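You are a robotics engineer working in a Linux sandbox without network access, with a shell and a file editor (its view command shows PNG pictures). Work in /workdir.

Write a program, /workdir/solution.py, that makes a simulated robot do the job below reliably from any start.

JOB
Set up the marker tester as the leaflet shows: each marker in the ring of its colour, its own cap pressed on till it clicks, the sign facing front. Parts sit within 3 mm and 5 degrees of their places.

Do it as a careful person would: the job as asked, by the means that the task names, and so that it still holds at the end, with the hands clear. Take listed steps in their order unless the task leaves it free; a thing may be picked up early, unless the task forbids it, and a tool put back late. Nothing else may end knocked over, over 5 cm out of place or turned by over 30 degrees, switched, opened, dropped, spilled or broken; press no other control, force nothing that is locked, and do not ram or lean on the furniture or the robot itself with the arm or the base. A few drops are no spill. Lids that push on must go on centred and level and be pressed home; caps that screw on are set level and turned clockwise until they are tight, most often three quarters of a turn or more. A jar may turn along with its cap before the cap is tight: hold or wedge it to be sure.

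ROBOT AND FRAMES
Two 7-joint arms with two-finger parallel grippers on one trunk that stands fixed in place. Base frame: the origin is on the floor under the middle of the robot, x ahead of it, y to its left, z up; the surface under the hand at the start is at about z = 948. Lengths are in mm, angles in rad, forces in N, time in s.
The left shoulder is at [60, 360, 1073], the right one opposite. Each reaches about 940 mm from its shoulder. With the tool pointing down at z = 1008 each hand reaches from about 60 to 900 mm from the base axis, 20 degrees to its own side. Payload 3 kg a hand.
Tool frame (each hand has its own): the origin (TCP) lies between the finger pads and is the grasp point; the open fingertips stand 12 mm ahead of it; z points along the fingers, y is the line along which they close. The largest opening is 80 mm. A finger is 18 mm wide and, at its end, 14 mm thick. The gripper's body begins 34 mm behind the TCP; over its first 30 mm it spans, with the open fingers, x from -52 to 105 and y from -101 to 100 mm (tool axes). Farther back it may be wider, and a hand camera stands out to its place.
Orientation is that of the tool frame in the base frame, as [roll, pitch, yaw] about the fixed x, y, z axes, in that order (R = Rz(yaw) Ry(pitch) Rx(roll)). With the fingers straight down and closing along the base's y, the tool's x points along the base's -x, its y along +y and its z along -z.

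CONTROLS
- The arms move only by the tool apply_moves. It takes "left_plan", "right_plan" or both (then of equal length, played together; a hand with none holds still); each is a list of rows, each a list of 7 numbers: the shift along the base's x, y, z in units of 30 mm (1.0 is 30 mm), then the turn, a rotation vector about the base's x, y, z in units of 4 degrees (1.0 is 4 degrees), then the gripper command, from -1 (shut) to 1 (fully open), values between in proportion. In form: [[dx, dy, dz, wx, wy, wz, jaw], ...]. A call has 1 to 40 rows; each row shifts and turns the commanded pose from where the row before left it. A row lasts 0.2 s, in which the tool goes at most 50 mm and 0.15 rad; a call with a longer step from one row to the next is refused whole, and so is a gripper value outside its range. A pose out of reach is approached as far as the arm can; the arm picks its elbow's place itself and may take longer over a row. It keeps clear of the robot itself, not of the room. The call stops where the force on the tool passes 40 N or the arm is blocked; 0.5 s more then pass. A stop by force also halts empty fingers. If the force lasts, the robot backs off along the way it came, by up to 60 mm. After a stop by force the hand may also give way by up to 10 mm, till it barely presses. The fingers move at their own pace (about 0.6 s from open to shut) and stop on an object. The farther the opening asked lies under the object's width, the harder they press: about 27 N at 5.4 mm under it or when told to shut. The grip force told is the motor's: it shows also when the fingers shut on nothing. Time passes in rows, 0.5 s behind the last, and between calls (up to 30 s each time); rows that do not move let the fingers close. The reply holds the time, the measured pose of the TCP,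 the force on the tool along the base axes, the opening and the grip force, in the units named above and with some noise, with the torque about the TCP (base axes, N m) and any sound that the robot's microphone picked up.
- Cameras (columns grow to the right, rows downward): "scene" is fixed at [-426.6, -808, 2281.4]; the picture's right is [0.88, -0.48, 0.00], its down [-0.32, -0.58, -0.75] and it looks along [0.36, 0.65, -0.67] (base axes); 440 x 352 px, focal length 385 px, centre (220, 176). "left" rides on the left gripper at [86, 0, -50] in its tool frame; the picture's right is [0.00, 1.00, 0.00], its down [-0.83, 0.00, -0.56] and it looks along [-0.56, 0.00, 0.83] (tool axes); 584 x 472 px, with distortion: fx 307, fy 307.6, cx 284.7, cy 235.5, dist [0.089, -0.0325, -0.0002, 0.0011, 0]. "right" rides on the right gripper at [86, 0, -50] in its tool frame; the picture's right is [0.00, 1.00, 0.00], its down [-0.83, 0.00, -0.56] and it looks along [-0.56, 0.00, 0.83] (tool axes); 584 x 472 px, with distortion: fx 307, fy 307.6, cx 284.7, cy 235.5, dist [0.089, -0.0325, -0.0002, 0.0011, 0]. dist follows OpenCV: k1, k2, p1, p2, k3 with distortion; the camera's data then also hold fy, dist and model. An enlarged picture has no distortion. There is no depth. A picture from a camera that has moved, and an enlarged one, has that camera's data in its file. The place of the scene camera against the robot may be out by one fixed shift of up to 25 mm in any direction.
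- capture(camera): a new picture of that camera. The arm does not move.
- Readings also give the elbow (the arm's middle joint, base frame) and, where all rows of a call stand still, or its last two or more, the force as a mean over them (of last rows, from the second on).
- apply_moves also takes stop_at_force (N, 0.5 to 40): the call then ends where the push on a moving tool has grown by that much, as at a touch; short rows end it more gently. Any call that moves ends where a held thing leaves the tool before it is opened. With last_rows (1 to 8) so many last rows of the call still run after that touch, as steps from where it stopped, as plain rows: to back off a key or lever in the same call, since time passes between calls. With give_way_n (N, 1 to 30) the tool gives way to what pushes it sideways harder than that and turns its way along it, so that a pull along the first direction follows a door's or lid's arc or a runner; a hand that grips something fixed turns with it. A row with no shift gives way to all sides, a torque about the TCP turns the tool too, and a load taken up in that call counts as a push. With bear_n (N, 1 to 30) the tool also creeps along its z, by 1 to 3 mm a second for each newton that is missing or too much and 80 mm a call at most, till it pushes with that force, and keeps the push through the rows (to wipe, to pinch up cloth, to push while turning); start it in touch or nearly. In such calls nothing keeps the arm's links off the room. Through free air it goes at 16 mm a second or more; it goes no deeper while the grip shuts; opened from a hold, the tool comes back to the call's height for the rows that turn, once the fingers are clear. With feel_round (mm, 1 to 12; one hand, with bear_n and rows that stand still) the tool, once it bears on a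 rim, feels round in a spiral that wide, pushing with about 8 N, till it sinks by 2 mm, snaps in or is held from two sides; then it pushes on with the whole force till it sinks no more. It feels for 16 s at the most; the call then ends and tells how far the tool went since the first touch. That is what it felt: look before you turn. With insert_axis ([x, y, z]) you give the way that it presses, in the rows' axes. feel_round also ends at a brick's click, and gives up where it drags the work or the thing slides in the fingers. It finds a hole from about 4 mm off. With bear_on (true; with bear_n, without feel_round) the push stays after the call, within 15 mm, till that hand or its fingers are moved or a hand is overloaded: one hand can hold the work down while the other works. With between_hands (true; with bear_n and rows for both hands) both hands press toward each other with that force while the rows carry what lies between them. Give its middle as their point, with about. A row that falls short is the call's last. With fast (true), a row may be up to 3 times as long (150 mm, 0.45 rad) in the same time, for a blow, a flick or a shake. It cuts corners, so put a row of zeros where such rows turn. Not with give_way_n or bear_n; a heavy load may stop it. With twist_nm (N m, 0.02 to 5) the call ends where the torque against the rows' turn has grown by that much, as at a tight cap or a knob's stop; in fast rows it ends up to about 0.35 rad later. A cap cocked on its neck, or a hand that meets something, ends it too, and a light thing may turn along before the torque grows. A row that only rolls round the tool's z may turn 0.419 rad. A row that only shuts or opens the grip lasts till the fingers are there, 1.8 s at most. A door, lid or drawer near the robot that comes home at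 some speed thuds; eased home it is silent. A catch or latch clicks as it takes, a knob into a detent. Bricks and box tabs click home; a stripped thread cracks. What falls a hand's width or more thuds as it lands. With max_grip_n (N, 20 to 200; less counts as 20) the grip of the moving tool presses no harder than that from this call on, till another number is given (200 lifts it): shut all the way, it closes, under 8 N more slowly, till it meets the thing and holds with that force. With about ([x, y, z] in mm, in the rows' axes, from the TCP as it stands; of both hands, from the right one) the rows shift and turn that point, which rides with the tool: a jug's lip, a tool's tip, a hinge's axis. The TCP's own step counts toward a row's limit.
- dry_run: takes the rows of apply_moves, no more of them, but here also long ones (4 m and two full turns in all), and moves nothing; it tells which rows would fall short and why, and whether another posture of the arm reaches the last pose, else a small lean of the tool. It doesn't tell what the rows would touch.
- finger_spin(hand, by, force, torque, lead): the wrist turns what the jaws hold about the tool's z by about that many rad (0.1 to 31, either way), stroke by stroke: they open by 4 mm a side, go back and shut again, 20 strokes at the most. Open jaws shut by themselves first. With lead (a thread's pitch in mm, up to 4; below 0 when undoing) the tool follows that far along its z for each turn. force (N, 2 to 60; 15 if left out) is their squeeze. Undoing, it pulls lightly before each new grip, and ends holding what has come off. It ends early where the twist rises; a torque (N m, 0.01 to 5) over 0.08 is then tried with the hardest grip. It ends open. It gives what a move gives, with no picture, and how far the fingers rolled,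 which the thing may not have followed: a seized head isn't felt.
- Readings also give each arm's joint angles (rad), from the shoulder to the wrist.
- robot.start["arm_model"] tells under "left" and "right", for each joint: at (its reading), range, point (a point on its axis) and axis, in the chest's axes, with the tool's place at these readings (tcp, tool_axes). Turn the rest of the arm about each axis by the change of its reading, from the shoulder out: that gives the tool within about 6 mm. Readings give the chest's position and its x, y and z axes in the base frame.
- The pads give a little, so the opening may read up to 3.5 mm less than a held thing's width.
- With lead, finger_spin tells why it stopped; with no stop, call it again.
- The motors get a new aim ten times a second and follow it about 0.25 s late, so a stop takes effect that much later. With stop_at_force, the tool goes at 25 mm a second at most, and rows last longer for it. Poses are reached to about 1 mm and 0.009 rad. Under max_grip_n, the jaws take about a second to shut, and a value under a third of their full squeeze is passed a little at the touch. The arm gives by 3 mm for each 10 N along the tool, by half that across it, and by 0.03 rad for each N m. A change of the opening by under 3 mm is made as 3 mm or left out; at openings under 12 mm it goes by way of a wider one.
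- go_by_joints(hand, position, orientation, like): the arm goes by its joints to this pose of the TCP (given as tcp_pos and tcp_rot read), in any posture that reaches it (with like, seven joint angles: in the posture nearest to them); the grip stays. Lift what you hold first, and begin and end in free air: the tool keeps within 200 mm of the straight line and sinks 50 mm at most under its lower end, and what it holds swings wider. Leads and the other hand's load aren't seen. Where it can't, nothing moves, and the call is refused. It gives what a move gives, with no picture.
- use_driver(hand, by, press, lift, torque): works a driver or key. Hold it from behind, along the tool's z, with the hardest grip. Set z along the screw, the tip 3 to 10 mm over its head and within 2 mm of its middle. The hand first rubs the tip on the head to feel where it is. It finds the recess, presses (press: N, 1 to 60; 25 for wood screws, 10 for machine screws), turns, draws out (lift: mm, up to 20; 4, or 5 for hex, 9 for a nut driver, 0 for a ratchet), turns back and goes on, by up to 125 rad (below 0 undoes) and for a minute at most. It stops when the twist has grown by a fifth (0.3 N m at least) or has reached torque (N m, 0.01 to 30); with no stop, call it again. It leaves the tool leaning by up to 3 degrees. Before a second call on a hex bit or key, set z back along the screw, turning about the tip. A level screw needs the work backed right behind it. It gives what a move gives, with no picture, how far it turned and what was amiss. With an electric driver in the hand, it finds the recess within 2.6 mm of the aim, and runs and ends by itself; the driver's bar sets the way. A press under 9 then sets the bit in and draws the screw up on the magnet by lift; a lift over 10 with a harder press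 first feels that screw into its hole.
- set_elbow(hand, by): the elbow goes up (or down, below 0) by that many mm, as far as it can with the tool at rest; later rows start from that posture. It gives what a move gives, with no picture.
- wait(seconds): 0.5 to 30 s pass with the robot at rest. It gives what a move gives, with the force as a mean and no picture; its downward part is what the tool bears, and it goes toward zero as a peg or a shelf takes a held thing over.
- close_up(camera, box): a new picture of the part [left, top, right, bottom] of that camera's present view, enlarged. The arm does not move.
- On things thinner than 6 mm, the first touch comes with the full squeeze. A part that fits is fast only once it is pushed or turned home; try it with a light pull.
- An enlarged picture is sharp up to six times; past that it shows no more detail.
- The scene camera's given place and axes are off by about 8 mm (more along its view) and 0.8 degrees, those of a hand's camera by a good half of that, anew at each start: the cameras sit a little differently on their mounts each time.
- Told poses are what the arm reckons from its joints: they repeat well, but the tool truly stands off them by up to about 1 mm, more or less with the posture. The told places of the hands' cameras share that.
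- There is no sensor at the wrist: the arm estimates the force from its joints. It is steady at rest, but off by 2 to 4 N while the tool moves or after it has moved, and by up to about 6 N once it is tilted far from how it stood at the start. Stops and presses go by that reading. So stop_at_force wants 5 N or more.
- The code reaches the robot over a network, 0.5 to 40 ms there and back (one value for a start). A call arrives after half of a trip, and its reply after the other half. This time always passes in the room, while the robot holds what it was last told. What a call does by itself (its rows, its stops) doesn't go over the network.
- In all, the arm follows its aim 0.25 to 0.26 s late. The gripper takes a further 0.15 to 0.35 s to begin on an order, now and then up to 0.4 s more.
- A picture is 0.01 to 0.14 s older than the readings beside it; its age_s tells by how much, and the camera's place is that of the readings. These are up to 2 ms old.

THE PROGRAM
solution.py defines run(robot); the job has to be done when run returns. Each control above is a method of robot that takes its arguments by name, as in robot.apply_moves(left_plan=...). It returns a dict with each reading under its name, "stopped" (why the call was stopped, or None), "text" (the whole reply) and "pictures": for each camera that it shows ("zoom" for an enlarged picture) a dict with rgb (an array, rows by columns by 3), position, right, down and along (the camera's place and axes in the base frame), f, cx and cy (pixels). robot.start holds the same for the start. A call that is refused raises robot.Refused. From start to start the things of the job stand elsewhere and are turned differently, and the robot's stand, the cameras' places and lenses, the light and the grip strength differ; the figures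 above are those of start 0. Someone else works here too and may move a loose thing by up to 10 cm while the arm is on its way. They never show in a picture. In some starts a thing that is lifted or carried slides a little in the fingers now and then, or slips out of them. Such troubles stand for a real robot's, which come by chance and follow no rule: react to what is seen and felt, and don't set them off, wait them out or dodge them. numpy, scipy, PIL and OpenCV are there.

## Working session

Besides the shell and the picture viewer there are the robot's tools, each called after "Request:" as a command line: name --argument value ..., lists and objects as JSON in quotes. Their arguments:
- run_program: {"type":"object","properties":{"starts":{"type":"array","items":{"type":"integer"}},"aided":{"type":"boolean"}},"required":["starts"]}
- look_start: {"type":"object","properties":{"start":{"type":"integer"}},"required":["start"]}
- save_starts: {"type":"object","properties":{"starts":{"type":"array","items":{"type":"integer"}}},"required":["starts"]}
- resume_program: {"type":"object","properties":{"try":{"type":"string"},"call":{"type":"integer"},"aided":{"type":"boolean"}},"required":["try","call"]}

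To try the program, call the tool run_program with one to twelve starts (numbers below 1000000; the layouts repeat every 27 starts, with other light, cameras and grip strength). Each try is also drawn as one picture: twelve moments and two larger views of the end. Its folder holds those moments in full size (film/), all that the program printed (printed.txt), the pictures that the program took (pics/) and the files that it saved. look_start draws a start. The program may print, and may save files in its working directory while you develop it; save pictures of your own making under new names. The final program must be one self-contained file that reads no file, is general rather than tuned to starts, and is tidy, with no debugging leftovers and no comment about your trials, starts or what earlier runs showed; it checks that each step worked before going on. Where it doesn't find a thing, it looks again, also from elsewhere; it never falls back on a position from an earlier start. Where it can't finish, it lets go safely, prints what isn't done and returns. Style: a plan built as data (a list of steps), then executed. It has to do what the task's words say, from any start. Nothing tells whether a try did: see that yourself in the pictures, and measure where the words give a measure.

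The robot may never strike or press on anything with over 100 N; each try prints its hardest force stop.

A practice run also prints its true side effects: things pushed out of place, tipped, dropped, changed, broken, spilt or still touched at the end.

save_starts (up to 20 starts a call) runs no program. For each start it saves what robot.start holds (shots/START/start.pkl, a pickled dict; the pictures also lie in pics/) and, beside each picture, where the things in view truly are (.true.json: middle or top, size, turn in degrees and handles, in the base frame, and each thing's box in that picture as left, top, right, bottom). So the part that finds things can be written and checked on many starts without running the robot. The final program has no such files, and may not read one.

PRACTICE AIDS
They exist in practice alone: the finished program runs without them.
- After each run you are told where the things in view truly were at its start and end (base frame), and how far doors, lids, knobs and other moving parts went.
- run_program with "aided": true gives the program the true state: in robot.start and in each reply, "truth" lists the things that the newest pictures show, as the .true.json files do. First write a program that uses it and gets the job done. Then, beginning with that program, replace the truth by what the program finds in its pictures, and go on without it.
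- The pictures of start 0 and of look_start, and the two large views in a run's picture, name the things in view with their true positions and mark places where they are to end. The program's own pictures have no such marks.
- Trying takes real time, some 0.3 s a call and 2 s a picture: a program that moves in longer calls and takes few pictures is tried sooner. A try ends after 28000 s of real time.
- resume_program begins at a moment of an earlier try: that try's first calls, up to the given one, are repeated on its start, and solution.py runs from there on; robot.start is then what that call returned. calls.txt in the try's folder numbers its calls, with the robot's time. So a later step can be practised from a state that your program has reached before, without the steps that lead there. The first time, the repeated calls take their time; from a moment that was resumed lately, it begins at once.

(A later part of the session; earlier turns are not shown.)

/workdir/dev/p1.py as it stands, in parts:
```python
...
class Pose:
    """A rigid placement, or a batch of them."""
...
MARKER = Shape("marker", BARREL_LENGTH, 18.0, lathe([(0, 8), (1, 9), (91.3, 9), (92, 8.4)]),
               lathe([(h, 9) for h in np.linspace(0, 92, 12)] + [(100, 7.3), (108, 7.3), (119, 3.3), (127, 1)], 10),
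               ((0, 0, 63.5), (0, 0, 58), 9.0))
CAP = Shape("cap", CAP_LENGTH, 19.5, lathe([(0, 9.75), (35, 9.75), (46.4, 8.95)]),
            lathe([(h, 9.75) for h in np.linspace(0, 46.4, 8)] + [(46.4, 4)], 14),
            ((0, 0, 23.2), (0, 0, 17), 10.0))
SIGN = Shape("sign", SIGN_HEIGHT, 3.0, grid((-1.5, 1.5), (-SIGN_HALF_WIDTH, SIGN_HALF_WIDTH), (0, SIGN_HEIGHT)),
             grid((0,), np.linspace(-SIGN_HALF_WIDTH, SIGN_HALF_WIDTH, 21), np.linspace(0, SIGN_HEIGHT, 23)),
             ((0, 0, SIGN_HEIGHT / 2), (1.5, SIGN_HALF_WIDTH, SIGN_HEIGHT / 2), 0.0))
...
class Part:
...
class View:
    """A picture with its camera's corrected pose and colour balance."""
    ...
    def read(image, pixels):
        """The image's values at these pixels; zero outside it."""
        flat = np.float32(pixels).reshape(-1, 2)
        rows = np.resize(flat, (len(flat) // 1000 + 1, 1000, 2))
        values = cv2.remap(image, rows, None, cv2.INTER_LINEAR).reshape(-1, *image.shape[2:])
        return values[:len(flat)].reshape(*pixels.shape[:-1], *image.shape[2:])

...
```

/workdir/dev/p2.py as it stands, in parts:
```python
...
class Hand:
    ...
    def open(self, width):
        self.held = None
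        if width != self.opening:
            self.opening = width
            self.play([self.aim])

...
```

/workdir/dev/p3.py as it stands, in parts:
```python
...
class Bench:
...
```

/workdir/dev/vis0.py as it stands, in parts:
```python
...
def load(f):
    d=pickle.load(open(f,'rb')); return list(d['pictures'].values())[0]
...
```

```bash
cd /workdir && cat dev/p3.py
```

```text
# ---------------------------------------------------------------- grips

APPROACH = 45.0    # parts are taken and set down along an upright stroke of this length
STAGING = grid((-130,), (-70, -20, 30, 80), (0,))    # free places on the board for changing the grip


@dataclass
class Grip:
    tools: Pose       # tool poses that all give this hold
    openings: np.ndarray
    hold: Pose
    width: float
    cost: float


def standing_grips(part, final):
    shape = part.shape
    upside_down = end_for_end(Pose(), shape) if part.pose.axis[2] < 0 else Pose()
    spins = Pose(np.zeros((36, 3)), about("z", np.arange(0, 360, 10)))
    for depth, tilt in grid((10, 14, 18), range(25, 61, 5) if final else range(-20, 51, 10)):
        R = pointing(0, tilt)
        tool = Pose((shape.length - depth) * UP - PAD_MIDDLE * R[:, 2], R)
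        yield Grip(part.pose @ upside_down @ spins @ tool, np.full(36, shape.width + 12), (upside_down @ tool).inverse(),
                   shape.width, ((tilt - 40) / 20) ** 2 * final + abs(depth - 12) / 10)


def lying_grips(part, final):
    """Grips with the fingertips just off the ground: across the rod, perhaps askew or leaning, or end to end."""
    shape, flat = part.shape, Pose(R=about("y", -90))
    if final:
        ways = grid(shape.length - np.array((10, 14, 18)), (0,), range(-55, -24, 5), (0,), (3,))
    else:
        spread, tilts = shape.length / 2 + np.arange(-18, 19, 4.5), range(-50, 51, 10)
        ways = np.vstack([grid(spread, (0, 180), tilts, (0,), (3, 5.5)), grid(spread, (0, 180), tilts, (-6, 6), (2.5,))])
        if shape is CAP:
            ways = np.vstack([ways, grid((shape.length / 2,), (-90, 90), tilts, (0,), (3, 6))])
    for along, azimuth, tilt, lean, gap in ways:
        across = azimuth % 180 == 0
        skews = np.array([0] if final else [0, -10, 10, -20, 20, -30, 30, -40, 40, -50, 50][:11 if across else 5])
        width = shape.width if across else shape.length
        openings = 8 + width / np.cos(np.radians(skews)) + 18 * abs(np.tan(np.radians(skews)))
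        R = about("x", lean) @ pointing(azimuth + skews, tilt)
        height = gap - shape.width / 2 - fingertip_height(R[0])
        tools = flat @ Pose(np.tile(about("x", lean) @ (along, 0, height), (len(skews), 1)), R)
        cost = ((tilt + 42) / 20) ** 2 if final else abs(along - shape.length / 2) / 8 + abs(tilt) / 20
        yield Grip(part.pose @ tools, openings, tools[0].inverse(), width, cost + abs(lean) / 2 + max(gap - 3, 0) / 2)


def sign_grips(part, final):
    """Grips on the upper part of either side."""
    for side, height, tilt in grid((-1, 1), (163, 140, 120), range(40, 81, 5)):
        tool = Pose((0, side * (SIGN_HALF_WIDTH - 12), height), pointing(-90 * side, tilt))
        yield Grip(batch([part.pose @ tool]), np.array([24.0]), tool.inverse(), SIGN.width,
                   ((tilt - 55) / 20) ** 2 + (163 - height) / 30)


def grips(part, final):
    """The ways to take a part; the final ones let the hand's camera watch it go into its place."""
    ways = sign_grips if part.shape is SIGN else standing_grips if part.upright else lying_grips
    return [grip for grip in ways(part, final) if hand_distance(grip.hold(part.shape.surface), 80).min() > 4]


def placing(tool, hold, point, axis, spins=0.0):
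    """Tool poses that bring a held part's foot to a point and its axis to a direction, then spun about the vertical."""
    R = about("z", spins) @ turn(swing(tool.R @ hold.axis, axis)) @ tool.R
    return Pose(point - R @ hold.p, R)


def settled(pose):
    """A rod's pose spun about its axis so that, if it lies, its x points down."""
    if abs(pose.axis[2]) > 0.7:
        return pose
    return Pose(pose.p, about("z", heading(pose.axis)) @ about("y", np.degrees(np.arccos(pose.axis[2]))))


@dataclass
class Transfer:
    hand: Hand
    grip: Grip
    choice: int
    place: Pose
    cost: float


# ---------------------------------------------------------------- the bench: what is known, and getting about on it

EXITS = [(0, 0, 0), (0, 0, 50), (0, 0, 110), (0, 0, 180), (-110, 0, 30), (-170, 0, 110), (-240, 0, 190)]
LOOKING_HEIGHT = 195.0
RACK_AREA = grid((-125, 80), (150, 260), (0, 110))
PEG_AREA = grid((-135, 95), (-260, -110), (0, 45))
SEARCH_AREAS = [grid((x - 130, x + 130), (y - 170, y + 170), (0,)) for x in (-30, -200) for y in (0, -230, 230)]
SLOT_VIEWS = [(-75, 56), (-25, 56)]
RING_AREA = grid((-55, 35), (-74, 74), (45,))


class Bench:
    def __init__(self, robot):
        self.left, self.right = self.hands = Hand(robot, "left"), Hand(robot, "right")
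        self.kit = None
        self.parts = {(shape, ring): Part(shape, ring=ring) for shape in (MARKER, CAP) for ring in range(len(RINGS))}
        self.parts[SIGN, None] = Part(SIGN)

    @property
    def holder(self):
        """Where the sign stands in its holder."""
        return self.kit @ Pose(np.mean(HOLDER, axis=1) * (1, 1, 0), about("z", -90))

    def goal(self, part):
        """Where a part belongs."""
        if part.shape is SIGN:
            return self.kit @ Pose(SLOT_FLOOR)
        return self.kit @ Pose(RINGS[part.ring] + UP * (BARREL_LENGTH * (part.shape is CAP) - HOLE_DEPTH))

    def cloud(self, without=None):
        """Points on everything that the hands must not touch."""
        return np.vstack([self.kit(FIXTURES)] + [part.pose(part.shape.surface) for part in self.parts.values()
                                                 if part.pose and part is not without])

    def ground(self, point):
        return self.kit.p[2] + support_height(self.kit.inverse()([point]))[0]

    def in_sight(self, part):
        """A test for which points on a part are hidden neither by other things nor by the camera's own fingers."""
        cloud = self.cloud(part)

        def test(view, points):
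            ends = points + 12 * unit(view.camera.p - points)
            gaps = segment_distance(cloud[cloud[:, 2] > points[:, 2].min()], ends, np.broadcast_to(view.camera.p, ends.shape))
            return (gaps > 4.5) & past_fingers(view, points)

        return test

    def nearer_hand(self, point):
        return self.left if self.kit.inverse()(point)[1] > -100 else self.right

    # -- routes

    def go(self, hand, goal, alone=True):
        """Takes a hand to a pose by a short and roomy route. Unless both are needed, the other one makes way first."""
        if alone:
            self.park(self.right if hand is self.left else self.left)
        cloud, floor = self.cloud(hand.held), self.kit.p[2] + min(0, self.ground(goal.p) - self.kit.p[2])
        load = hand.held and (hand.held.shape, hand.hold)
        opening = hand.reading("opening")
        least = min(6, *hand.clearance(batch([hand.aim, goal]), cloud, floor, opening, load)) - 0.7
        legs = {}

        def leg(a, b):
            if (a, b) not in legs:
                tools = batch(hand.between(a, b, 14, 6))
                room = hand.clearance(tools, cloud, floor, opening, load)
                if load:
                    carried = (tools @ hand.hold).R[:, 2] @ load[0].outline.T + (tools @ hand.hold).p[:, 2:]
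                    room = np.minimum(room, carried.min(1) - floor)
                blocked = room.min() < least or hand.ease(tools).min() < min(2, hand.ease(hand.aim) - 3)
                legs[a, b] = (np.inf if blocked else 6 * np.maximum(16 - room, 0).sum(), room.min() < 20)
            return legs[a, b]

        def length(route):
            return np.linalg.norm(np.diff(batch(route).p, axis=0), axis=1).sum()

        outs, ins = ([end] + [Pose(end.p + offset, end.R) for offset in EXITS[1:]] for end in (hand.aim, goal))
        routes = [list(dict.fromkeys((hand.aim, a, b, goal))) for a, b in itertools.product(outs, ins)]
        rated = []
        for route in sorted(routes, key=length):
            if len(rated) > 2 and length(route) > min(cost for cost, _ in rated):
                break
            cost = length(route) + sum(leg(a, b)[0] for a, b in zip(route, route[1:]))
            if cost < np.inf:
                rated.append((cost, route))
        for _, route in sorted(rated, key=lambda item: item[0])[:6]:
            if hand.can_follow(route[1:]):
                return hand.follow(route[1:], [leg(a, b)[1] for a, b in zip(route, route[1:])])
        raise NoRoute(f"the {hand.side} hand found no route")

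    def park(self, hand):
        rest = Pose(hand.shoulder + (370, 50 * hand.outward, 200), DOWN)
        if np.linalg.norm(hand.aim.p - rest.p) > 10:
            self.go(hand, rest, alone=False) if self.kit else hand.follow([rest], [False])

    # -- looking

    def look(self, hand, points, *wishes, part=None, alone=True):
        """A picture of some points from above all the parts, along a ray as near as may be to a wish (azimuth, slant)."""
        target = points.mean(0)
        azimuth, slant, lag = grid(range(-180, 180, 10), (12, 24, 36, 46, 56, 64), (12, 25, 45)).T
        R, rays = pointing(azimuth, slant - lag), pointing(azimuth, slant)[..., 2]
        drop = (R[:, 2] @ (np.vstack([HAND_CORNERS, (0, 0, 18)]) - hand.eye.p).T).min(1)
        distance = np.maximum((self.kit.p[2] + LOOKING_HEIGHT - drop - target[2]) / -rays[:, 2],
                              np.maximum(170, 1.9 * np.linalg.norm(points - target, axis=1).max()))
        eyes = target - distance[:, None] * rays
        tools = Pose(eyes - R @ hand.eye.p, R)
        wished = pointing(*np.array(wishes, float).T)[..., 2]
        ease = hand.ease(tools)
        cost = np.degrees(np.arccos(np.clip(rays @ wished.T, -1, 1))).min(1) + abs(lag - 25) / 4 + 200 / np.maximum(ease, 1)
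        best = [i for i in np.argsort(cost)[:120] if ease[i] > 10]
        cloud = self.cloud(part)
        if part and best:
            sight = segment_distance(cloud[cloud[:, 2] > target[2]], target - 22 * rays[best], eyes[best])
            cost[best] += 5 * np.maximum(12 - sight, 0)
        room = hand.clearance(tools[best], self.cloud(), self.kit.p[2], 80)
        for i in sorted(np.array(best)[room > 20], key=lambda i: cost[i])[:8]:
            try:
                self.go(hand, tools[i], alone)
            except NoRoute:
                continue
            hand.open(80.0)
            return hand.picture(points)
        raise Trouble(f"the {hand.side} hand found no place to look from")

    def find_stand(self):
        """Finds the stand roughly, and balances each camera's colours on the board."""
        for hand in self.hands:
            self.park(hand)
        for hand, (x, y, azimuth) in itertools.product(self.hands, [(540, 180, -20), (500, 20, -10), (520, 380, -15)]):
            hand.follow([Pose((x, y * hand.outward, TABLE_HEIGHT + 330), pointing(azimuth * hand.outward, 5))], [False])
            view = hand.picture()
            hand.gain = hand.gain * 112 / np.percentile(view.rgb[..., 1], 70)
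            self.kit = search_stand(View(view.picture, gain=hand.gain))
            if self.kit:
                return
            if y > 300:
                self.park(hand)
        raise Trouble("the stand was not found")

    def calibrate(self):
        """Fits the stand's pose and both cameras' mounts to the rings as seen from several sides."""
        sights = []
        for hand in self.hands:
            for count, (aside, slant) in enumerate([(0, 36), (0, 36), (-45, 46), (-20, 12), (40, 24), (45, 56)]):
                points = self.kit(RING_AREA) if count else self.kit(SEARCH_AREAS[0])
                view = self.look(hand, points, (hand.azimuth_to(self.kit.p) + aside, slant))
                if not count:
                    board = view.read(view.rgb, view.project(self.kit(grid(range(-160, -75, 6), range(-130, 131, 6), (0,)))))
                    board = board[board.sum(1) > 0]
                    hand.gain = hand.gain * BOARD_RGB / np.median(board[board.sum(1) >= np.median(board.sum(1))], axis=0)
                    continue
                rough = search_stand(view)
                if not rough:
                    continue
                colours = read_ring_colours(view, rough)
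                rings = [(lathe([(0, RING_OUTSIDE)], 64) + ring, colour) for ring, colour in zip(RINGS, colours)]
                found = fit([view], rings, rough, np.array([8, 8, 8, 2, 2, 3]))
                if found.quality > 0.6:
                    sights.append((hand, view, view.project(found.pose(RINGS)), colours))
            if sum(sight[0] is hand for sight in sights) < 3:
                raise Trouble(f"the {hand.side} camera did not see the rings well enough")

        def kit_from(values):
            return self.kit @ Pose(values[12:15], about("z", values[15]))

        def residuals(values):
            mounts = dict(zip(self.hands, values[:12].reshape(2, 6)))
            rings = kit_from(values)(RINGS)
            gaps = [(view.project(rings, view.told.nudged(mounts[hand])) - pixels) / view.scale(rings)[:, None]
                    for hand, view, pixels, _ in sights]
            return np.append(np.ravel(gaps) / 0.5, values / (*2 * (4, 4, 4, 0.6, 0.6, 0.6), 30, 30, 10, 10))

        values = least_squares(residuals, np.zeros(16), loss="soft_l1").x
        self.left.mount, self.right.mount = values[:12].reshape(2, 6)
        self.kit = kit_from(values)
        readings = [colours for *_, colours in sights]
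        for (shape, ring), part in self.parts.items():
            part.colour = None if shape is SIGN else max(readings, key=readings.count)[ring]

    def refit(self, part, views, guess, loose=False):
        """Fits a marker or cap near a guess. Tells whether it was there."""
        guess = settled(guess)
        if abs(guess.axis[2]) > 0.7:
            spread = (4, 4, 3, 5, 5, 0.01) if loose else (3, 3, 0.5, 1, 1, 0.01)
        else:
            spread = (3, 4, 4, 10, 5, 0.01) if loose else (0.4, 3, 3, 6, 0.7, 0.01)
        found = fit(views, part.bodies, guess, np.array(spread), usable=self.in_sight(part))
        if found.quality < 0.55:
            return False
        part.pose, part.known = settled(found.pose), True
        rest = self.ground(part.middle) + part.shape.width / 2
        if abs(part.pose.axis[2]) < 0.07 and abs(part.middle[2] - rest) < 2:
            part.pose = settled(Pose(np.append(part.pose.p[:2], rest), turn(swing(UP, part.pose.axis * (1, 1, 0)))))
        return True

    def recognise(self, views):
        """Looks in these pictures for every marker and cap whose place is not known."""
        for part in self.parts.values():
            if part.known or part.shape is SIGN:
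                continue
            others = [self.kit(ring_band(RING_OUTSIDE + 2, RINGS[part.ring]))]
            others += [other.pose(other.shape.surface) for other in self.parts.values()
                       if other.known and other.colour == part.colour]
            guesses = search_rod(views, part, self.kit, others)
            if any(self.refit(part, views, guess, loose) for loose in (False, True) for guess in guesses):
                on_peg = np.linalg.norm(self.kit(PEGS) - part.pose.p, axis=1).min() < 4
                part.ends_known = part.shape is MARKER or (part.upright and on_peg)
                if part.shape is MARKER and not tip_is_up(views, part.pose):
                    part.pose = settled(end_for_end(part.pose, MARKER))

    def find(self, part):
        """Searches for a marker or cap: where it was last, where its kind is kept, then all round."""
        areas = [self.kit(area) for area in (RACK_AREA if part.shape is MARKER else PEG_AREA, *SEARCH_AREAS)]
        if part.pose:
            last = np.append(part.middle[:2], self.kit.p[2])
            areas = [last + grid((-110, 110), (-110, 110), (0, 60))] + sorted(areas, key=lambda a: np.linalg.norm(a.mean(0) - last))
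        for area in areas:
            hand, views = self.nearer_hand(area.mean(0)), []
            for azimuth, slant in ((-50, 36), (5, 30), (-20, 12)):
                views.append(self.look(hand, area, (azimuth, slant)))
                for other in views[:-1]:
                    self.recognise([other, views[-1]])
                    if part.known:
                        return
        raise Trouble(f"the {part} was not found")

    def tell_ends(self, cap):
        """Looks at a loose cap's ends until it is clear which is the mouth."""
        hand, views, evidence = self.nearer_hand(cap.middle), [], 0
        way = heading(cap.pose.axis)
        wishes = [[(way, 56), (way + 180, 56)], [(way + 25, 46), (way + 205, 46)], [(way - 25, 56), (way + 155, 56)]]
        for wish in [[(0, 12)], [(-40, 24)]] if cap.upright else wishes:
            views.append(self.look(hand, cap.middle + grid(*3 * [(-30, 30)]), *wish, part=cap))
            if not self.refit(cap, views, cap.pose):
                cap.known = False
                raise Trouble(f"the {cap} is no longer where it was")
            evidence = mouth_evidence(views, cap)
            if abs(evidence) >= 1:
                break
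        if evidence < 0:
            cap.pose = settled(end_for_end(cap.pose, CAP))
        cap.ends_known = abs(evidence) >= 1

    def sight_sign(self, sign, hand, guess, wishes, loose, alone=True):
        """Fits the sign near a guess in pictures from two sides. Gives its pose, or None, and the pictures."""
        views = [self.look(hand, guess(SIGN.outline), wish, alone=alone) for wish in wishes]
        spread, usable = np.array([2, 5, 4, 3, 2, 1]), self.in_sight(sign)
        best = fit(views, sign.bodies, guess, spread, (3, 1.5, 0.8), usable)
        for start in loose:
            if best.quality > 0.75:
                break
            best = max(best, fit(views, sign.bodies, guess, spread, (4, 2, 0.8), usable, np.array(start, float)),
                       key=lambda found: found.quality)
        return best.pose if best.quality > 0.5 else None, views

    def find_sign(self, sign):
        """Finds the sign standing in its holder or in the slot, and which of its faces is printed."""
        for seat, hand, wishes in ((self.holder, self.right, [(-65, 56), (-25, 56)]), (self.goal(sign), self.left, SLOT_VIEWS)):
            shifts = [(2.5 * lean, y, 0, 0, 1.6 * lean, 0) for y, lean in grid((0, -6, 6), (0, -1.5, 1.5))]
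            pose, views = self.sight_sign(sign, hand, seat, wishes, shifts)
            if pose:
                sign.pose = pose if shows_print(views, pose) else pose @ Pose(R=about("z", 180))
                sign.known = sign.ends_known = True
                return
        raise Trouble("the sign was not found")

    # -- choosing grips

    def rate(self, hand, tools, openings, cloud, floor, load=None):
        """What it costs to come down to these tool poses: much where room or reach is scarce."""
        ease = np.minimum(hand.ease(tools), hand.ease(tools.raised(APPROACH)))
        room = np.where(ease > 3, FAR, 0)
        away = np.linalg.norm(cloud - tools.p.mean(0), axis=1)
        near, around = cloud[away < 50], cloud[away < 380]
        for points, lift in ((near, 0), (around[::7], 0), (around, 0), (around, APPROACH), (around, APPROACH / 2)):
            left = np.nonzero(room > 0.8)[0]
            if len(points) and len(left):
                room[left] = np.minimum(room[left], hand.clearance(
                    tools[left].raised(lift), points, floor, np.broadcast_to(openings, len(room))[left], load))
        sideways = np.cross(unit(tools.p - hand.shoulder), tools.axis)[:, 2]
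        return np.where(room > 0.8, 30 / np.maximum(room, 0.8) + 40 / np.maximum(ease, 3) + 6 * sideways ** 2, np.inf)

    def rate_places(self, hand, part, tool, hold, width, final):
        """The best tool pose for setting a held part down, in its own place or on the board, and what it costs."""
        shape, goal, spins = part.shape, self.goal(part), np.arange(0, 360, 10)
        extra, load, axis = 0, None, tool.R @ hold.axis
        if shape is SIGN:
            places = batch([goal @ hold.inverse()])
        elif final:
            places = placing(tool, hold, goal.p, UP, spins)
        else:
            standing = axis[2] > 0.7 and shape is CAP
            level = UP if standing else unit((axis if abs(axis[2]) < 0.7 else np.sign(axis[2]) * tool.axis) * (1, 1, 0))
            turned = placing(tool, hold, np.zeros(3), level, spins)
            ways = (turned @ hold).axis
            rest = max(0 if standing else shape.width / 2, 2 - turned.p[0, 2] - fingertip_height(turned.R[0]))
            feet = (self.kit(STAGING) + rest * UP)[:, None] - (0 if standing else ways * shape.length / 2)
            places = Pose((turned.p + feet).reshape(-1, 3), np.tile(turned.R, (len(STAGING), 1, 1)))
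            away = self.left.azimuth_to(self.kit(STAGING))[:, None]
            extra = 0 if standing else (abs(wrap(heading(-ways) - away - 10)) / 12).ravel()
            crowd = self.cloud(part)[len(FIXTURES):]
            gaps = np.linalg.norm((crowd - self.kit(STAGING)[:, None])[..., :2], axis=2).min(1)
            extra, load = extra + np.repeat(np.maximum(90 - gaps, 0) / 4, len(spins)), (shape, hold)
        cost = self.rate(hand, places, width + 12, self.cloud(part), self.kit.p[2], load) + extra
        return places[cost.argmin()], cost.min()

    def plan_transfer(self, part, final):
        """The best way for either hand to take a part to its place or, if not final, to a free spot."""
        options, best = grips(part, final), None
        if not options:
            return None
        tools = Pose(np.vstack([grip.tools.p for grip in options]), np.vstack([grip.tools.R for grip in options]))
        openings = np.concatenate([grip.openings for grip in options])
        floor = min(self.kit.p[2], self.ground(part.middle))
        picks = []
        for hand in self.hands:
            costs = self.rate(hand, tools, openings, self.cloud(part), floor)
            for grip, cost in zip(options, np.split(costs, np.cumsum([len(grip.openings) for grip in options]))):
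                cost = cost + (grip.openings - grip.openings.min()) / 3
                picks.append((cost.min() + grip.cost, hand, grip, cost.argmin()))
        for cost, hand, grip, choice in sorted(picks, key=lambda pick: pick[0]):
            if cost + 1.5 >= (best.cost if best else np.inf):
                break
            place, more = self.rate_places(hand, part, grip.tools[choice], grip.hold, grip.width, final)
            if cost + more < (best.cost if best else np.inf):
                best = Transfer(hand, grip, choice, place, cost + more)
        return best
```

```bash
cd /workdir && cat dev/p4.py dev/dbg.py dev/collect.py dev/build.sh
```

```text
# ---------------------------------------------------------------- handling

TOUCH = 8.0    # N


def surroundings(part, margin=8):
    """Points that frame a part in a picture."""
    return (part.pose(part.shape.outline)[:, None] + margin * grid(*3 * [(-1, 1)])).reshape(-1, 3)


def choose_transfer(bench, part):
    """Straight to the part's place if that is easy, else by way of a free spot. Also tells which it is."""
    direct = bench.plan_transfer(part, final=True)
    if part.shape is not SIGN and not (direct and direct.cost < 11):
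        relay = bench.plan_transfer(part, final=False)
        if relay and (not direct or relay.cost + 6 < direct.cost):
            return relay, False
    if not direct:
        part.known = False
        raise Trouble(f"there is no room to take the {part}")
    return direct, True


def take(bench, part, transfer):
    """Comes down on a part, after a last look at it, and lifts it."""
    hand, grip = transfer.hand, transfer.grip
    pick, opening = grip.tools[transfer.choice], grip.openings[transfer.choice]
    hand.open(min(opening, hand.opening))
    bench.go(hand, pick.raised(APPROACH))
    hand.open(opening)
    if part.shape is not SIGN:
        before = part.pose
        if not bench.refit(part, [hand.picture(surroundings(part))], before):
            part.known = False
            raise Trouble(f"the {part} is no longer where it was")
        pick = part.pose @ before.inverse() @ pick
        if hand.clearance(batch([pick]), bench.cloud(part), bench.ground(part.middle) - 50, opening)[0] < 0:
            raise Trouble(f"the {part} has shifted too close to something")
        hand.follow([pick.raised(APPROACH)])
    if hand.feel(pick, TOUCH) and hand.pose.p[2] > pick.p[2] + 2.5:
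        part.known = False
        raise Trouble(f"the hand met something on its way down to the {part}")
    hand.follow([pick])
    hand.grip(part, grip.hold, grip.width)
    hand.follow([hand.aim.raised(APPROACH)])


def let_go(hand):
    part = hand.held
    hand.open(min(hand.reading("opening") + 13, 80))
    hand.follow([hand.aim.raised(APPROACH)])
    return part


def set_down(bench, hand, place):
    bench.go(hand, place.raised(APPROACH))
    hand.feel(place.raised(-1.2), TOUCH)
    part = let_go(hand)
    part.pose = part.pose if part.shape is SIGN else settled(part.pose)


def sight_held_rod(bench, hand):
    """Measures in one picture how the rod sits in the fingers and where it has to go. Gives that goal."""
    part, goal = hand.held, bench.goal(hand.held)
    if part.shape is MARKER:
        seat = Part(MARKER, part.colour, pose=goal.raised(HOLE_DEPTH))
        bodies = [(lathe([(0, RING_OUTSIDE)], 64), part.colour)]
    else:
        seat = bench.parts[MARKER, part.ring]
        bodies = seat.bodies
    top = goal.raised(HOLE_DEPTH * (part.shape is MARKER))
    view = hand.picture(np.vstack([surroundings(part), top(grid((-25, 25), (-25, 25), (-20, 0)))]))
    guess, spread = view.tool @ hand.hold, np.array([2, 0.4, 4, 0.7, 3, 0.01])
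    best = fit([view], part.bodies, guess, spread, (3, 1.5, 0.8, 0.5), past_fingers)
    for slide, tip in grid((0, -6, 6), (0, -8, 8, -16, 16)) if best.quality < 0.7 else ():
        start = guess.nudged(np.array([0, 0, slide, 0, tip, 0]), hand.hold.inverse().p)
        best = max(best, fit([view], part.bodies, start, 2 * spread, usable=past_fingers), key=lambda found: found.quality)
    if best.quality < 0.45:
        raise Trouble(f"the {part} is not seen in the fingers")
    hand.hold = view.tool.inverse() @ best.pose
    found = fit([view], bodies, seat.pose, np.array([1.5, 1.5, 0.7, 0.7, 0.7, 0.01]), (4, 2, 1, 0.5), bench.in_sight(seat))
    if found.quality < 0.35:
        if part.shape is CAP:
            seat.known = seat.done = False
        raise Trouble(f"the place for the {part} is not where it was")
    return Pose((found.pose @ seat.pose.inverse() @ goal).p, goal.R)


def sight_held_sign(bench, hand):
    """Lets the other camera measure how the sign sits in the fingers."""
    other = bench.left if hand is bench.right else bench.right
    slides = [(0, y, z, tip, 0, 0) for y, z, tip in grid((0, -7, 7), (0, -7, 7), (0, -5, 5))]
    pose, _ = bench.sight_sign(hand.held, other, hand.pose @ hand.hold, SLOT_VIEWS, slides, alone=False)
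    if not pose:
        raise Trouble("the sign is not seen in the fingers")
    hand.hold = hand.pose.inverse() @ pose


def insert(bench, hand, place):
    """Lowers the held part into its place, as deep as it goes under a light touch."""
    part = hand.held
    for attempt in range(4):
        bench.go(hand, place.raised(APPROACH), alone=not attempt)
        if part.shape is SIGN:
            sight_held_sign(bench, hand)
            goal = bench.goal(part)
            place = goal @ hand.hold.inverse()
        else:
            goal = sight_held_rod(bench, hand)
            place = placing(hand.aim, hand.hold, goal.p, UP)
        if bench.rate(hand, batch([place]), part.shape.width + 12, bench.cloud(part), bench.kit.p[2])[0] == np.inf:
            place, cost = bench.rate_places(hand, part, hand.aim, hand.hold, part.shape.width, final=True)
            if cost == np.inf:
                break
            continue
        hand.follow([place.raised(APPROACH)])
        hand.sounds.clear()
        hand.feel(place.raised(-2), TOUCH)
        if hand.pose.p[2] - place.p[2] < (12 if part.shape is CAP else 5):
            return
        hand.follow([place.raised(APPROACH)])
    part.ends_known = part.shape is not CAP
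    raise Trouble(f"the {part} did not go into its place")


def is_placed(bench, part):
    goal = bench.goal(part)
    offset = np.linalg.norm(part.middle - goal((0, 0, part.shape.length / 2)))
    return offset < 2.8 and np.linalg.norm(swing(part.pose.axis, UP)) < 4


def finish_rod(bench, hand):
    """Presses a cap home till it clicks, lets go, and looks whether the part stays in its place."""
    part = hand.held
    clicked = part.shape is MARKER
    for force in (22, 30):
        if not (clicked := clicked or any("snap" in sound or "click" in sound for sound in hand.sounds)):
            hand.press_down(force)
    clicked = clicked or any("snap" in sound or "click" in sound for sound in hand.sounds)
    let_go(hand)
    part.pose = Pose(bench.goal(part).p, turn(swing(part.pose.axis, UP)) @ part.pose.R)
    if not bench.refit(part, [hand.picture(surroundings(part))], part.pose, loose=True):
        part.known = False
    if not (clicked and part.known and is_placed(bench, part)):
        raise Trouble(f"the {part} " + ("does not sit in its place" if clicked else "did not click"))


def finish_sign(bench, hand):
    """Lets go of the sign so that it stays upright in its slot, and looks whether it did."""
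    sign, other = hand.held, bench.left if hand is bench.right else bench.right
    hand.follow([hand.aim.raised(1.0)])
    for _ in range(3):
        hand.open(SIGN.width + 3)
        hand.open(24.0)
        leans = [(2.5 * lean, 0, 0, 0, 1.6 * lean, 0) for lean in (-1.5, 1.5)]
        pose, _ = bench.sight_sign(sign, other, bench.goal(sign), SLOT_VIEWS, leans, alone=False)
        sign.pose, sign.known = pose or sign.pose, bool(pose)
        if not pose or is_placed(bench, sign):
            break
    hand.follow([hand.aim.raised(APPROACH)])
    if not (sign.known and is_placed(bench, sign)):
        raise Trouble("the sign does not stand upright in its slot")


def put_in_place(bench, part):
    if part.shape is CAP and not bench.parts[MARKER, part.ring].done:
        raise Trouble(f"the {part} has no marker to go on")
    for _ in range(4):
        if not part.known:
            bench.find_sign(part) if part.shape is SIGN else bench.find(part)
        if not part.ends_known:
            bench.tell_ends(part)
        transfer, final = choose_transfer(bench, part)
        take(bench, part, transfer)
        if final:
            insert(bench, transfer.hand, transfer.place)
            (finish_sign if part.shape is SIGN else finish_rod)(bench, transfer.hand)
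            part.done = True
            return
        set_down(bench, transfer.hand, transfer.place)
    raise Trouble(f"no good grip on the {part} was found")


def make_safe(bench):
    """Sets down whatever is still held and lifts the hands off the work."""
    for hand in bench.hands if bench.kit else ():
        try:
            if hand.held and hand.held.shape is SIGN:
                set_down(bench, hand, bench.holder @ hand.hold.inverse())
            elif hand.held:
                place, cost = bench.rate_places(hand, hand.held, hand.aim, hand.hold, hand.reading("opening"), final=False)
                set_down(bench, hand, place)
            elif hand.clearance(batch([hand.aim]), bench.cloud(), bench.kit.p[2], hand.reading("opening"))[0] < 8:
                hand.follow([hand.aim.raised(25)])
        except Trouble as trouble:
            print("While making safe:", trouble)


# ---------------------------------------------------------------- the plan

def survey(bench):
    """Finds the stand, calibrates the cameras, and finds the loose parts."""
    bench.find_stand()
    bench.calibrate()
    bench.find_sign(bench.parts[SIGN, None])
    for hand, area in ((bench.left, RACK_AREA), (bench.right, PEG_AREA)):
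        bench.recognise([bench.look(hand, bench.kit(area), wish) for wish in ((-50, 36), (15, 30))])


def place_all(bench, shape, rings):
    """Puts these parts in their places, the nearest first; one that gives trouble waits until the others are done."""
    parts = [bench.parts[shape, ring] for ring in rings]
    for _ in range(5):
        for part in sorted(parts, key=lambda part: part.middle[0] if part.pose else np.inf):
            try:
                if not part.done:
                    put_in_place(bench, part)
            except Trouble as trouble:
                print("Trying again:", trouble)
                make_safe(bench)


def withdraw(bench):
    for hand in bench.hands:
        bench.park(hand)


PLAN = [(survey,),
        (place_all, MARKER, ROWS[0]), (place_all, CAP, ROWS[0]),
        (place_all, MARKER, ROWS[1]), (place_all, CAP, ROWS[1]),
        (place_all, SIGN, [None]),
        (withdraw,)]


def run(robot):
    bench = Bench(robot)
    for step, *details in PLAN:
        step(bench, *details)
    left = [str(part) for part in bench.parts.values() if not part.done]
    print("Not done: " + ", ".join(left) if left else "The marker tester is set up.")


# ================================================================ DEV ONLY
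import pickle as _pk, time as _tm, traceback as _tb, functools as _ft
np.set_printoptions(precision=1, suppress=True, linewidth=200)
_S = dict(n=0, f=0, truth=[], t0=_tm.time(), bench=None, quiet=0)
def _log(*a):
    b = _S['bench']; t = max(h.reply['time'] for h in b.hands) if b else 0
    print('[%5.0f %4.0f]' % (t, _tm.time() - _S['t0']), *a, flush=True)
def _near(p, name):
    c = [t for t in _S['truth'] if name in t['name'] and 'centre' in t and (name != 'marker' or t['name'] == 'tester marker')]
    if not c: return ''
    t = min(c, key=lambda t: np.linalg.norm(np.array(t['centre']) - p))
    return 'err %s (tilt %s yaw %s)' % (p - np.array(t['centre']), t['tilt'], t['yaw'] + 90)
def _pp(part):
    if not part.pose: return f'{part}: none'
    mid = part.pose((0, 0, 63.5)) if part.shape is MARKER else part.middle
    return '%s at %s tilt %.1f head %.0f %s' % (part, mid, np.degrees(np.arccos(np.clip(part.pose.axis[2], -1, 1))), heading(part.pose.axis), _near(mid, part.shape.name))
class _Robot:
    def __init__(s, r): s.r = r; s.start = r.start; s.Refused = r.Refused; s.n = 0
    def __getattr__(s, k):
        def call(**kw):
            r = getattr(s.r, k)(**kw); s.n += 1
            if k in ('capture', 'close_up') and r.get('truth'): _S['truth'] = r['truth']
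            if r.get('heard'): _log('   heard', r['heard'], 'call', s.n)
            if r.get('stopped'): _log('   stopped:', r['stopped'][:110], 'call', s.n)
            if k == 'dry_run' and 'fall short' in r['text']: _log('   dry:', r['text'][:200])
            return r
        return call
_pic = Hand.picture
def _picture(self, points=None):
    v = _pic(self, points); _S['n'] += 1; v.n = _S['n']
    _pk.dump(dict(picture=v.picture, mount=self.mount, gain=self.gain, tool=(v.tool.p, v.tool.R), opening=v.opening, side=self.side, truth=_S['truth']), open('v%03d.pkl' % v.n, 'wb'))
    return v
Hand.picture = _picture
_fit = fit
def fit(views, bodies, guess, spread, reaches=(5, 2.5, 1.2, 0.7), usable=None, start=None):
    r = _fit(views, bodies, guess, spread, reaches, usable, start); _S['f'] += 1
    ims = []
    for v in views:
        im = np.ascontiguousarray(np.clip(v.rgb * 1.4, 0, 255).astype(np.uint8)[:, :, ::-1])
        for corners, colour in bodies:
            pts, nrm = silhouette(v, corners, r.pose, max(48, 140 // len(bodies)))
            P = r.pose(pts); px = v.project(P); keep = usable(v, P) if usable else np.ones(len(P), bool)
            found, good = find_edges(v, P, nrm, colour, reaches[-1])
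            gap = abs(dot(px - found, nrm) / v.scale(P))
            for q, k, g, d in zip(px, keep, good, gap):
                if abs(q).max() < 5000: cv2.circle(im, tuple(np.rint(q * 16).astype(int)), 18, (255, 0, 255) if not k else (0, 255, 0) if g and d < .5 else (0, 0, 255), -1, cv2.LINE_AA, 4)
        cv2.putText(im, 'f%d v%d %s q%.2f' % (_S['f'], getattr(v, 'n', 0), bodies[0][1], r.quality), (4, 16), 0, .55, (0, 255, 255), 1)
        ims.append(cv2.resize(im, (584, 472)))
    cv2.imwrite('f%03d.jpg' % _S['f'], np.hstack(ims))
    d = guess.inverse() @ r.pose
    _log('      fit f%d v%s %s q%.2f m%.2f shift %s turn %s' % (_S['f'], [getattr(v, 'n', 0) for v in views], bodies[0][1], r.quality, r.misfit, d.p, turn_vector(d.R)))
    return r
def _wrap(owner, name, after=None, before=None):
    f = owner[name] if isinstance(owner, dict) else getattr(owner, name)
    @_ft.wraps(f)
    def g(*a, **k):
        if before: _log(name, before(*a, **k))
        r = f(*a, **k)
        if after: _log('  ', name, '->', after(r, *a, **k))
        return r
    owner.__setitem__(name, g) if isinstance(owner, dict) else setattr(owner, name, g)
def _tp(T): return '%s az %.0f tilt %.0f' % (T.p, heading(-T.R[:, 0]), np.degrees(np.arcsin(-T.R[2, 0])))
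_G = globals()
_wrap(Bench, 'calibrate', lambda r, b: 'kit %s yaw %.2f L %s R %s gains %s %s %s' % (b.kit.p, heading(b.kit.R[:, 0]), np.round(b.left.mount, 2).tolist(), np.round(b.right.mount, 2).tolist(), np.round(b.left.gain, 2).tolist(), np.round(b.right.gain, 2).tolist(), [b.parts[CAP, i].colour for i in range(6)]))
_wrap(Bench, 'find_stand', lambda r, b: (b.kit.p, heading(b.kit.R[:, 0])))
_wrap(Bench, 'refit', lambda r, b, part, *a, **k: (r, _pp(part)))
_wrap(Bench, 'find', lambda r, b, part: _pp(part), lambda b, part: str(part))
_wrap(Bench, 'find_sign', lambda r, b, part: _pp(part) + ' faces %.0f' % heading(-part.pose.R[:, 0]))
_wrap(Bench, 'tell_ends', lambda r, b, part: (part.ends_known, _pp(part)))
_wrap(Bench, 'sight_sign', lambda r, b, s, *a, **k: _pp(Part(SIGN, pose=r[0])))
_wrap(Bench, 'look', lambda r, b, h, *a, **k: 'v%d %s %s elbow %s' % (r.n, h.side, _tp(h.aim), h.reading('elbow')))
_wrap(_G, 'mouth_evidence', lambda r, *a: round(r, 2))
_wrap(_G, 'choose_transfer', lambda r, b, part: '%s final=%s %s cost %.1f open %.0f pick %s place %s' % (part, r[1], r[0].hand.side, r[0].cost, r[0].grip.openings[r[0].choice], _tp(r[0].grip.tools[r[0].choice]), _tp(r[0].place)))
_wrap(Hand, 'grip', lambda r, h, *a: 'opening %s at %s aim %s elbow %s call %d' % (h.reading('opening'), h.pose.p, h.aim.p, h.reading('elbow'), h.robot.n))
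_wrap(Hand, 'feel', lambda r, h, goal, f: 'touched=%s off %s F %s' % (r, h.pose.p - goal.p, h.reading('contact_force')))
_wrap(Hand, 'press_down', lambda r, h, f: 'at %s F %s' % (h.pose.p, h.reading('contact_force')))
_wrap(_G, 'sight_held_rod', lambda r, b, h: 'goal off %s elbow %s' % (r.p - b.goal(h.held).p, h.reading('elbow')))
_wrap(_G, 'put_in_place', lambda r, b, part: 'DONE ' + _pp(part), lambda b, part: '%s call %d' % (part, b.left.robot.n))
_init = Bench.__init__
def _binit(self, robot):
    _init(self, robot); _S['bench'] = self
Bench.__init__ = _binit
_run = run
def run(robot):
    try: _run(_Robot(robot))
    except Exception: print(_tb.format_exc()); raise

def run(robot):
    b=Bench(_Robot(robot))
    b.find_stand()
    try: b.calibrate()
    except Trouble as t: print('CAL FAIL',t)
    _pk.dump((b.kit.p,b.kit.R,b.left.mount,b.right.mount),open('cal.pkl','wb'))
    for w in ((-65,56),(-25,56)): b.look(b.right,b.holder(SIGN.outline),w)
    for w in ((-50,36),(15,30),(-20,12)): b.look(b.right,b.kit(PEG_AREA),w)
    k=0
    for t in _S['truth']:
        if t['name']=='marker cap' and t['tilt']>10 and k<2:
            k+=1; way=t['yaw']+90
            b.look(b.right,np.array(t['centre'])+grid(*3*[(-30,30)]),(way,56),(way+180,56),part=b.parts[CAP,0])
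    for w in ((-50,36),(15,30),(-15,50)): b.look(b.left,b.kit(RACK_AREA),w)
cd /workdir; cat dev/p1.py dev/p2.py dev/p3.py dev/p4.py > solution.py
[ "$1" = final ] || cat dev/dbg.py >> solution.py
python3 -c "import ast;ast.parse(open('/workdir/solution.py').read())" && wc -l solution.py
```

```bash
cd /workdir && ls runs/011_start1 runs/011_start13 && cat dev/mont.py && python3 - <<'E'
import pickle,glob,numpy as np,cv2
ims=[]
for s in (1,2,4,5,6,7,9,13,17,18,19,20):
    fs=sorted(glob.glob(f'runs/011_start{s}/v*.pkl'))
    d=pickle.load(open(fs[-3],'rb'))
    im=d['picture']['rgb']
    print(s,len(fs),im.shape,np.round(d['gain'],2),d['side'],list(d['picture'].keys()))
    im=cv2.resize(np.ascontiguousarray(im[:,:,::-1]),(438,354));cv2.putText(im,str(s),(5,20),0,.7,(0,255,255),2)
    ims.append(im)
cv2.imwrite('/tmp/m.png',np.vstack([np.hstack(ims[i:i+4]) for i in (0,4,8)]))
print(d['truth'][:3])
E
```

```text
runs/011_start1:
cal.pkl
calls.txt
f001.jpg
f002.jpg
f003.jpg
f004.jpg
f005.jpg
f006.jpg
f007.jpg
f008.jpg
f009.jpg
f010.jpg
film
film.png
pics
printed.txt
solution.py
v001.pkl
v002.pkl
v003.pkl
v004.pkl
v005.pkl
v006.pkl
v007.pkl
v008.pkl
v009.pkl
v010.pkl
v011.pkl
v012.pkl
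v013.pkl
v014.pkl
v015.pkl
v016.pkl
v017.pkl
v018.pkl
v019.pkl
v020.pkl
v021.pkl
v022.pkl
v023.pkl

runs/011_start13:
cal.pkl
calls.txt
f001.jpg
f002.jpg
f003.jpg
f004.jpg
f005.jpg
f006.jpg
f007.jpg
f008.jpg
f009.jpg
f010.jpg
film
film.png
pics
printed.txt
solution.py
v001.pkl
v002.pkl
v003.pkl
v004.pkl
v005.pkl
v006.pkl
v007.pkl
v008.pkl
v009.pkl
v010.pkl
v011.pkl
v012.pkl
v013.pkl
v014.pkl
v015.pkl
v016.pkl
v017.pkl
v018.pkl
v019.pkl
v020.pkl
v021.pkl
v022.pkl
v023.pkl
import sys,cv2,numpy as np
# mont.py out cols scale rot files...
out,cols,sc,rot=sys.argv[1],int(sys.argv[2]),float(sys.argv[3]),int(sys.argv[4])
ims=[]
for f in sys.argv[5:]:
    im=cv2.imread(f)
    if rot: im=im[::-1,::-1]
    im=cv2.resize(im,(int(584*sc),int(474*sc)),interpolation=cv2.INTER_AREA if sc<1 else cv2.INTER_CUBIC)
    im=(255*(im/255.)**0.75).astype(np.uint8)
    cv2.putText(im,f.split('/')[-1][:-4],(4,14),0,.5,(0,255,255),1)
    ims.append(im)
while len(ims)%cols: ims.append(0*ims[0])
cv2.imwrite(out,np.vstack([np.hstack(ims[i:i+cols]) for i in range(0,len(ims),cols)]))
1 23 (475, 584, 3) [0.9  0.9  0.83] left ['position', 'right', 'down', 'along', 'f', 'cx', 'cy', 'age_s', 'rgb']
2 22 (475, 584, 3) [1.08 1.09 1.09] left ['position', 'right', 'down', 'along', 'f', 'cx', 'cy', 'age_s', 'rgb']
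4 23 (475, 584, 3) [1.1  1.08 1.08] left ['position', 'right', 'down', 'along', 'f', 'cx', 'cy', 'age_s', 'rgb']
5 23 (475, 584, 3) [1.13 1.13 1.09] left ['position', 'right', 'down', 'along', 'f', 'cx', 'cy', 'age_s', 'rgb']
6 23 (475, 584, 3) [0.93 0.96 1.  ] left ['position', 'right', 'down', 'along', 'f', 'cx', 'cy', 'age_s', 'rgb']
7 23 (475, 584, 3) [1.1  1.03 0.98] left ['position', 'right', 'down', 'along', 'f', 'cx', 'cy', 'age_s', 'rgb']
9 23 (475, 584, 3) [1.05 1.06 1.07] left ['position', 'right', 'down', 'along', 'f', 'cx', 'cy', 'age_s', 'rgb']
13 23 (475, 584, 3) [1.09 1.08 1.03] left ['position', 'right', 'down', 'along', 'f', 'cx', 'cy', 'age_s', 'rgb']
17 23 (475, 584, 3) [0.99 0.99 0.99] left ['position', 'right', 'down', 'along', 'f', 'cx', 'cy', 'age_s', 'rgb']
18 23 (475, 584, 3) [0.91 0.9  0.92] left ['position', 'right', 'down', 'along', 'f', 'cx', 'cy', 'age_s', 'rgb']
19 23 (475, 584, 3) [1.09 1.06 1.08] left ['position', 'right', 'down', 'along', 'f', 'cx', 'cy', 'age_s', 'rgb']
20 23 (475, 584, 3) [0.91 0.94 0.93] left ['position', 'right', 'down', 'along', 'f', 'cx', 'cy', 'age_s', 'rgb']
[{'name': 'tester marker', 'centre': [790.0, 185.0, 1022.0], 'size': [18.0, 18.0, 127.0], 'yaw': -90.0, 'tilt': 0, 'foot_top_z': [959.0, 1086.0]}, {'name': 'tester marker', 'centre': [720.0, 185.0, 1022.0], 'size': [18.0, 18.0, 127.0], 'yaw': -90.0, 'tilt': 0, 'foot_top_z': [959.0, 1086.0]}, {'name': 'tester marker', 'centre': [790.0, 245.0, 1022.0], 'size': [18.0, 18.0, 127.0], 'yaw': -90.0, 'tilt': 0, 'foot_top_z': [959.0, 1086.0]}]
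```

View /tmp/m.png

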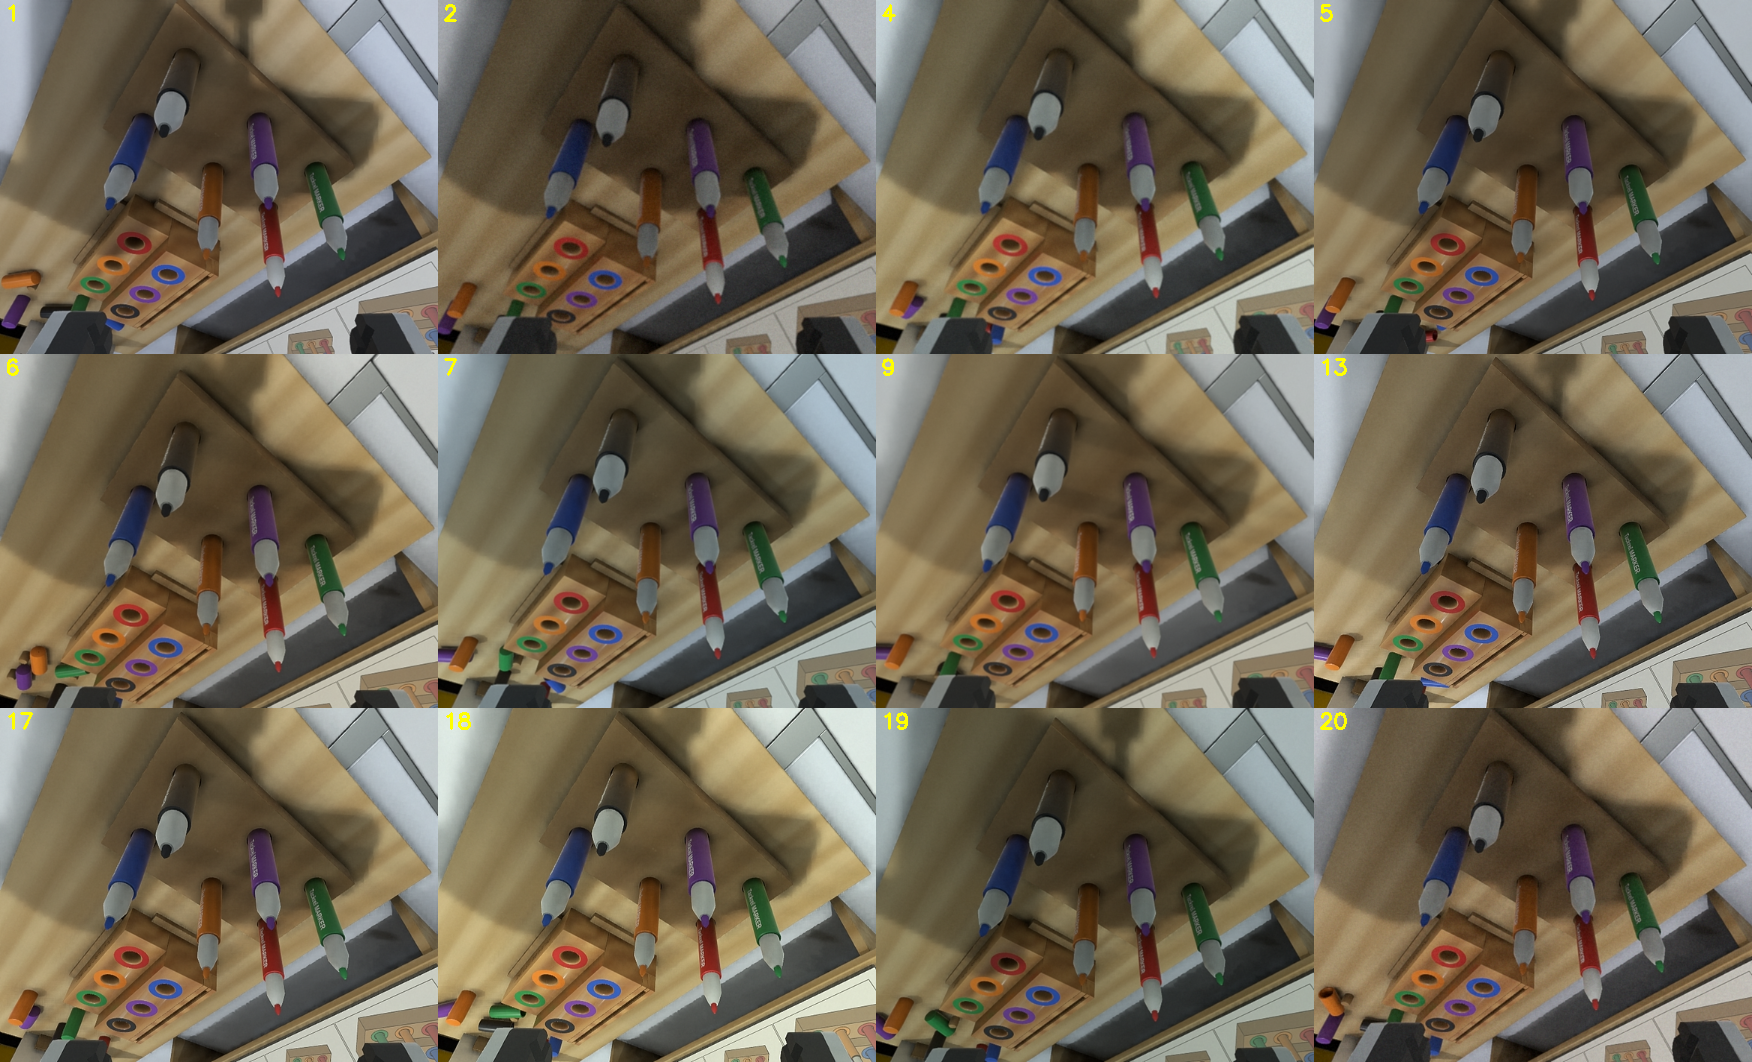

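```bash
cd /workdir && cat > dev/off.py <<'E'
# offline helpers
import pickle,glob,numpy as np,cv2,sys,time
src=''.join(open(f'/workdir/dev/p{i}.py').read() for i in (1,2,3,4))
exec(compile(src,'sol','exec'))
np.set_printoptions(precision=1, suppress=True, linewidth=200)
STARTS=(1,2,4,5,6,7,9,13,17,18,19,20)
def load(f,mount=None,gain=None):
    d=pickle.load(open(f,'rb'))
    v=View(d['picture'],d['mount'] if mount is None else mount,d['gain'] if gain is None else gain)
    v.tool=Pose(*d['tool']);v.opening=d['opening'];v.truth=d['truth'];v.side=d['side'];v.gain=d['gain']
    return v
def files(s,run='011'): return sorted(glob.glob(f'/workdir/runs/{run}_start{s}/v*.pkl'))
def kit_of(s,run='011'):
    p,R,l,r=pickle.load(open(f'/workdir/runs/{run}_start{s}/cal.pkl','rb'));return Pose(p,R)
def show(v,g=1.4): return np.ascontiguousarray(np.clip(v.rgb*g,0,255).astype(np.uint8)[:,:,::-1])
def dots(im,px,col,k=1,r=1.1):
    for q in px:
        if abs(q).max()<5000: cv2.circle(im,tuple(np.rint(((q+.5)*k-.5)*16).astype(int)),int(r*16),col,-1,cv2.LINE_AA,4)
def bench_of(s,run='011'):
    b=Bench.__new__(Bench);b.kit=kit_of(s,run)
    b.parts={(shape, ring): Part(shape, ring=ring,colour=("blue","purple","black","red","orange","green")[ring]) for shape in (MARKER, CAP) for ring in range(6)}
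    b.parts[SIGN,None]=Part(SIGN)
    return b
E
python3 - <<'E'
exec(open('/workdir/dev/off.py').read())
rows=[]
for s in (2,18):
    ims=[]
    for f in files(s)[-3:]:
        v=load(f);im=cv2.resize(show(v),(660,536),interpolation=cv2.INTER_CUBIC);ims.append(im)
    rows.append(np.hstack(ims))
cv2.imwrite('/tmp/m.png',np.vstack(rows))
E
```

```text
(no output)
```

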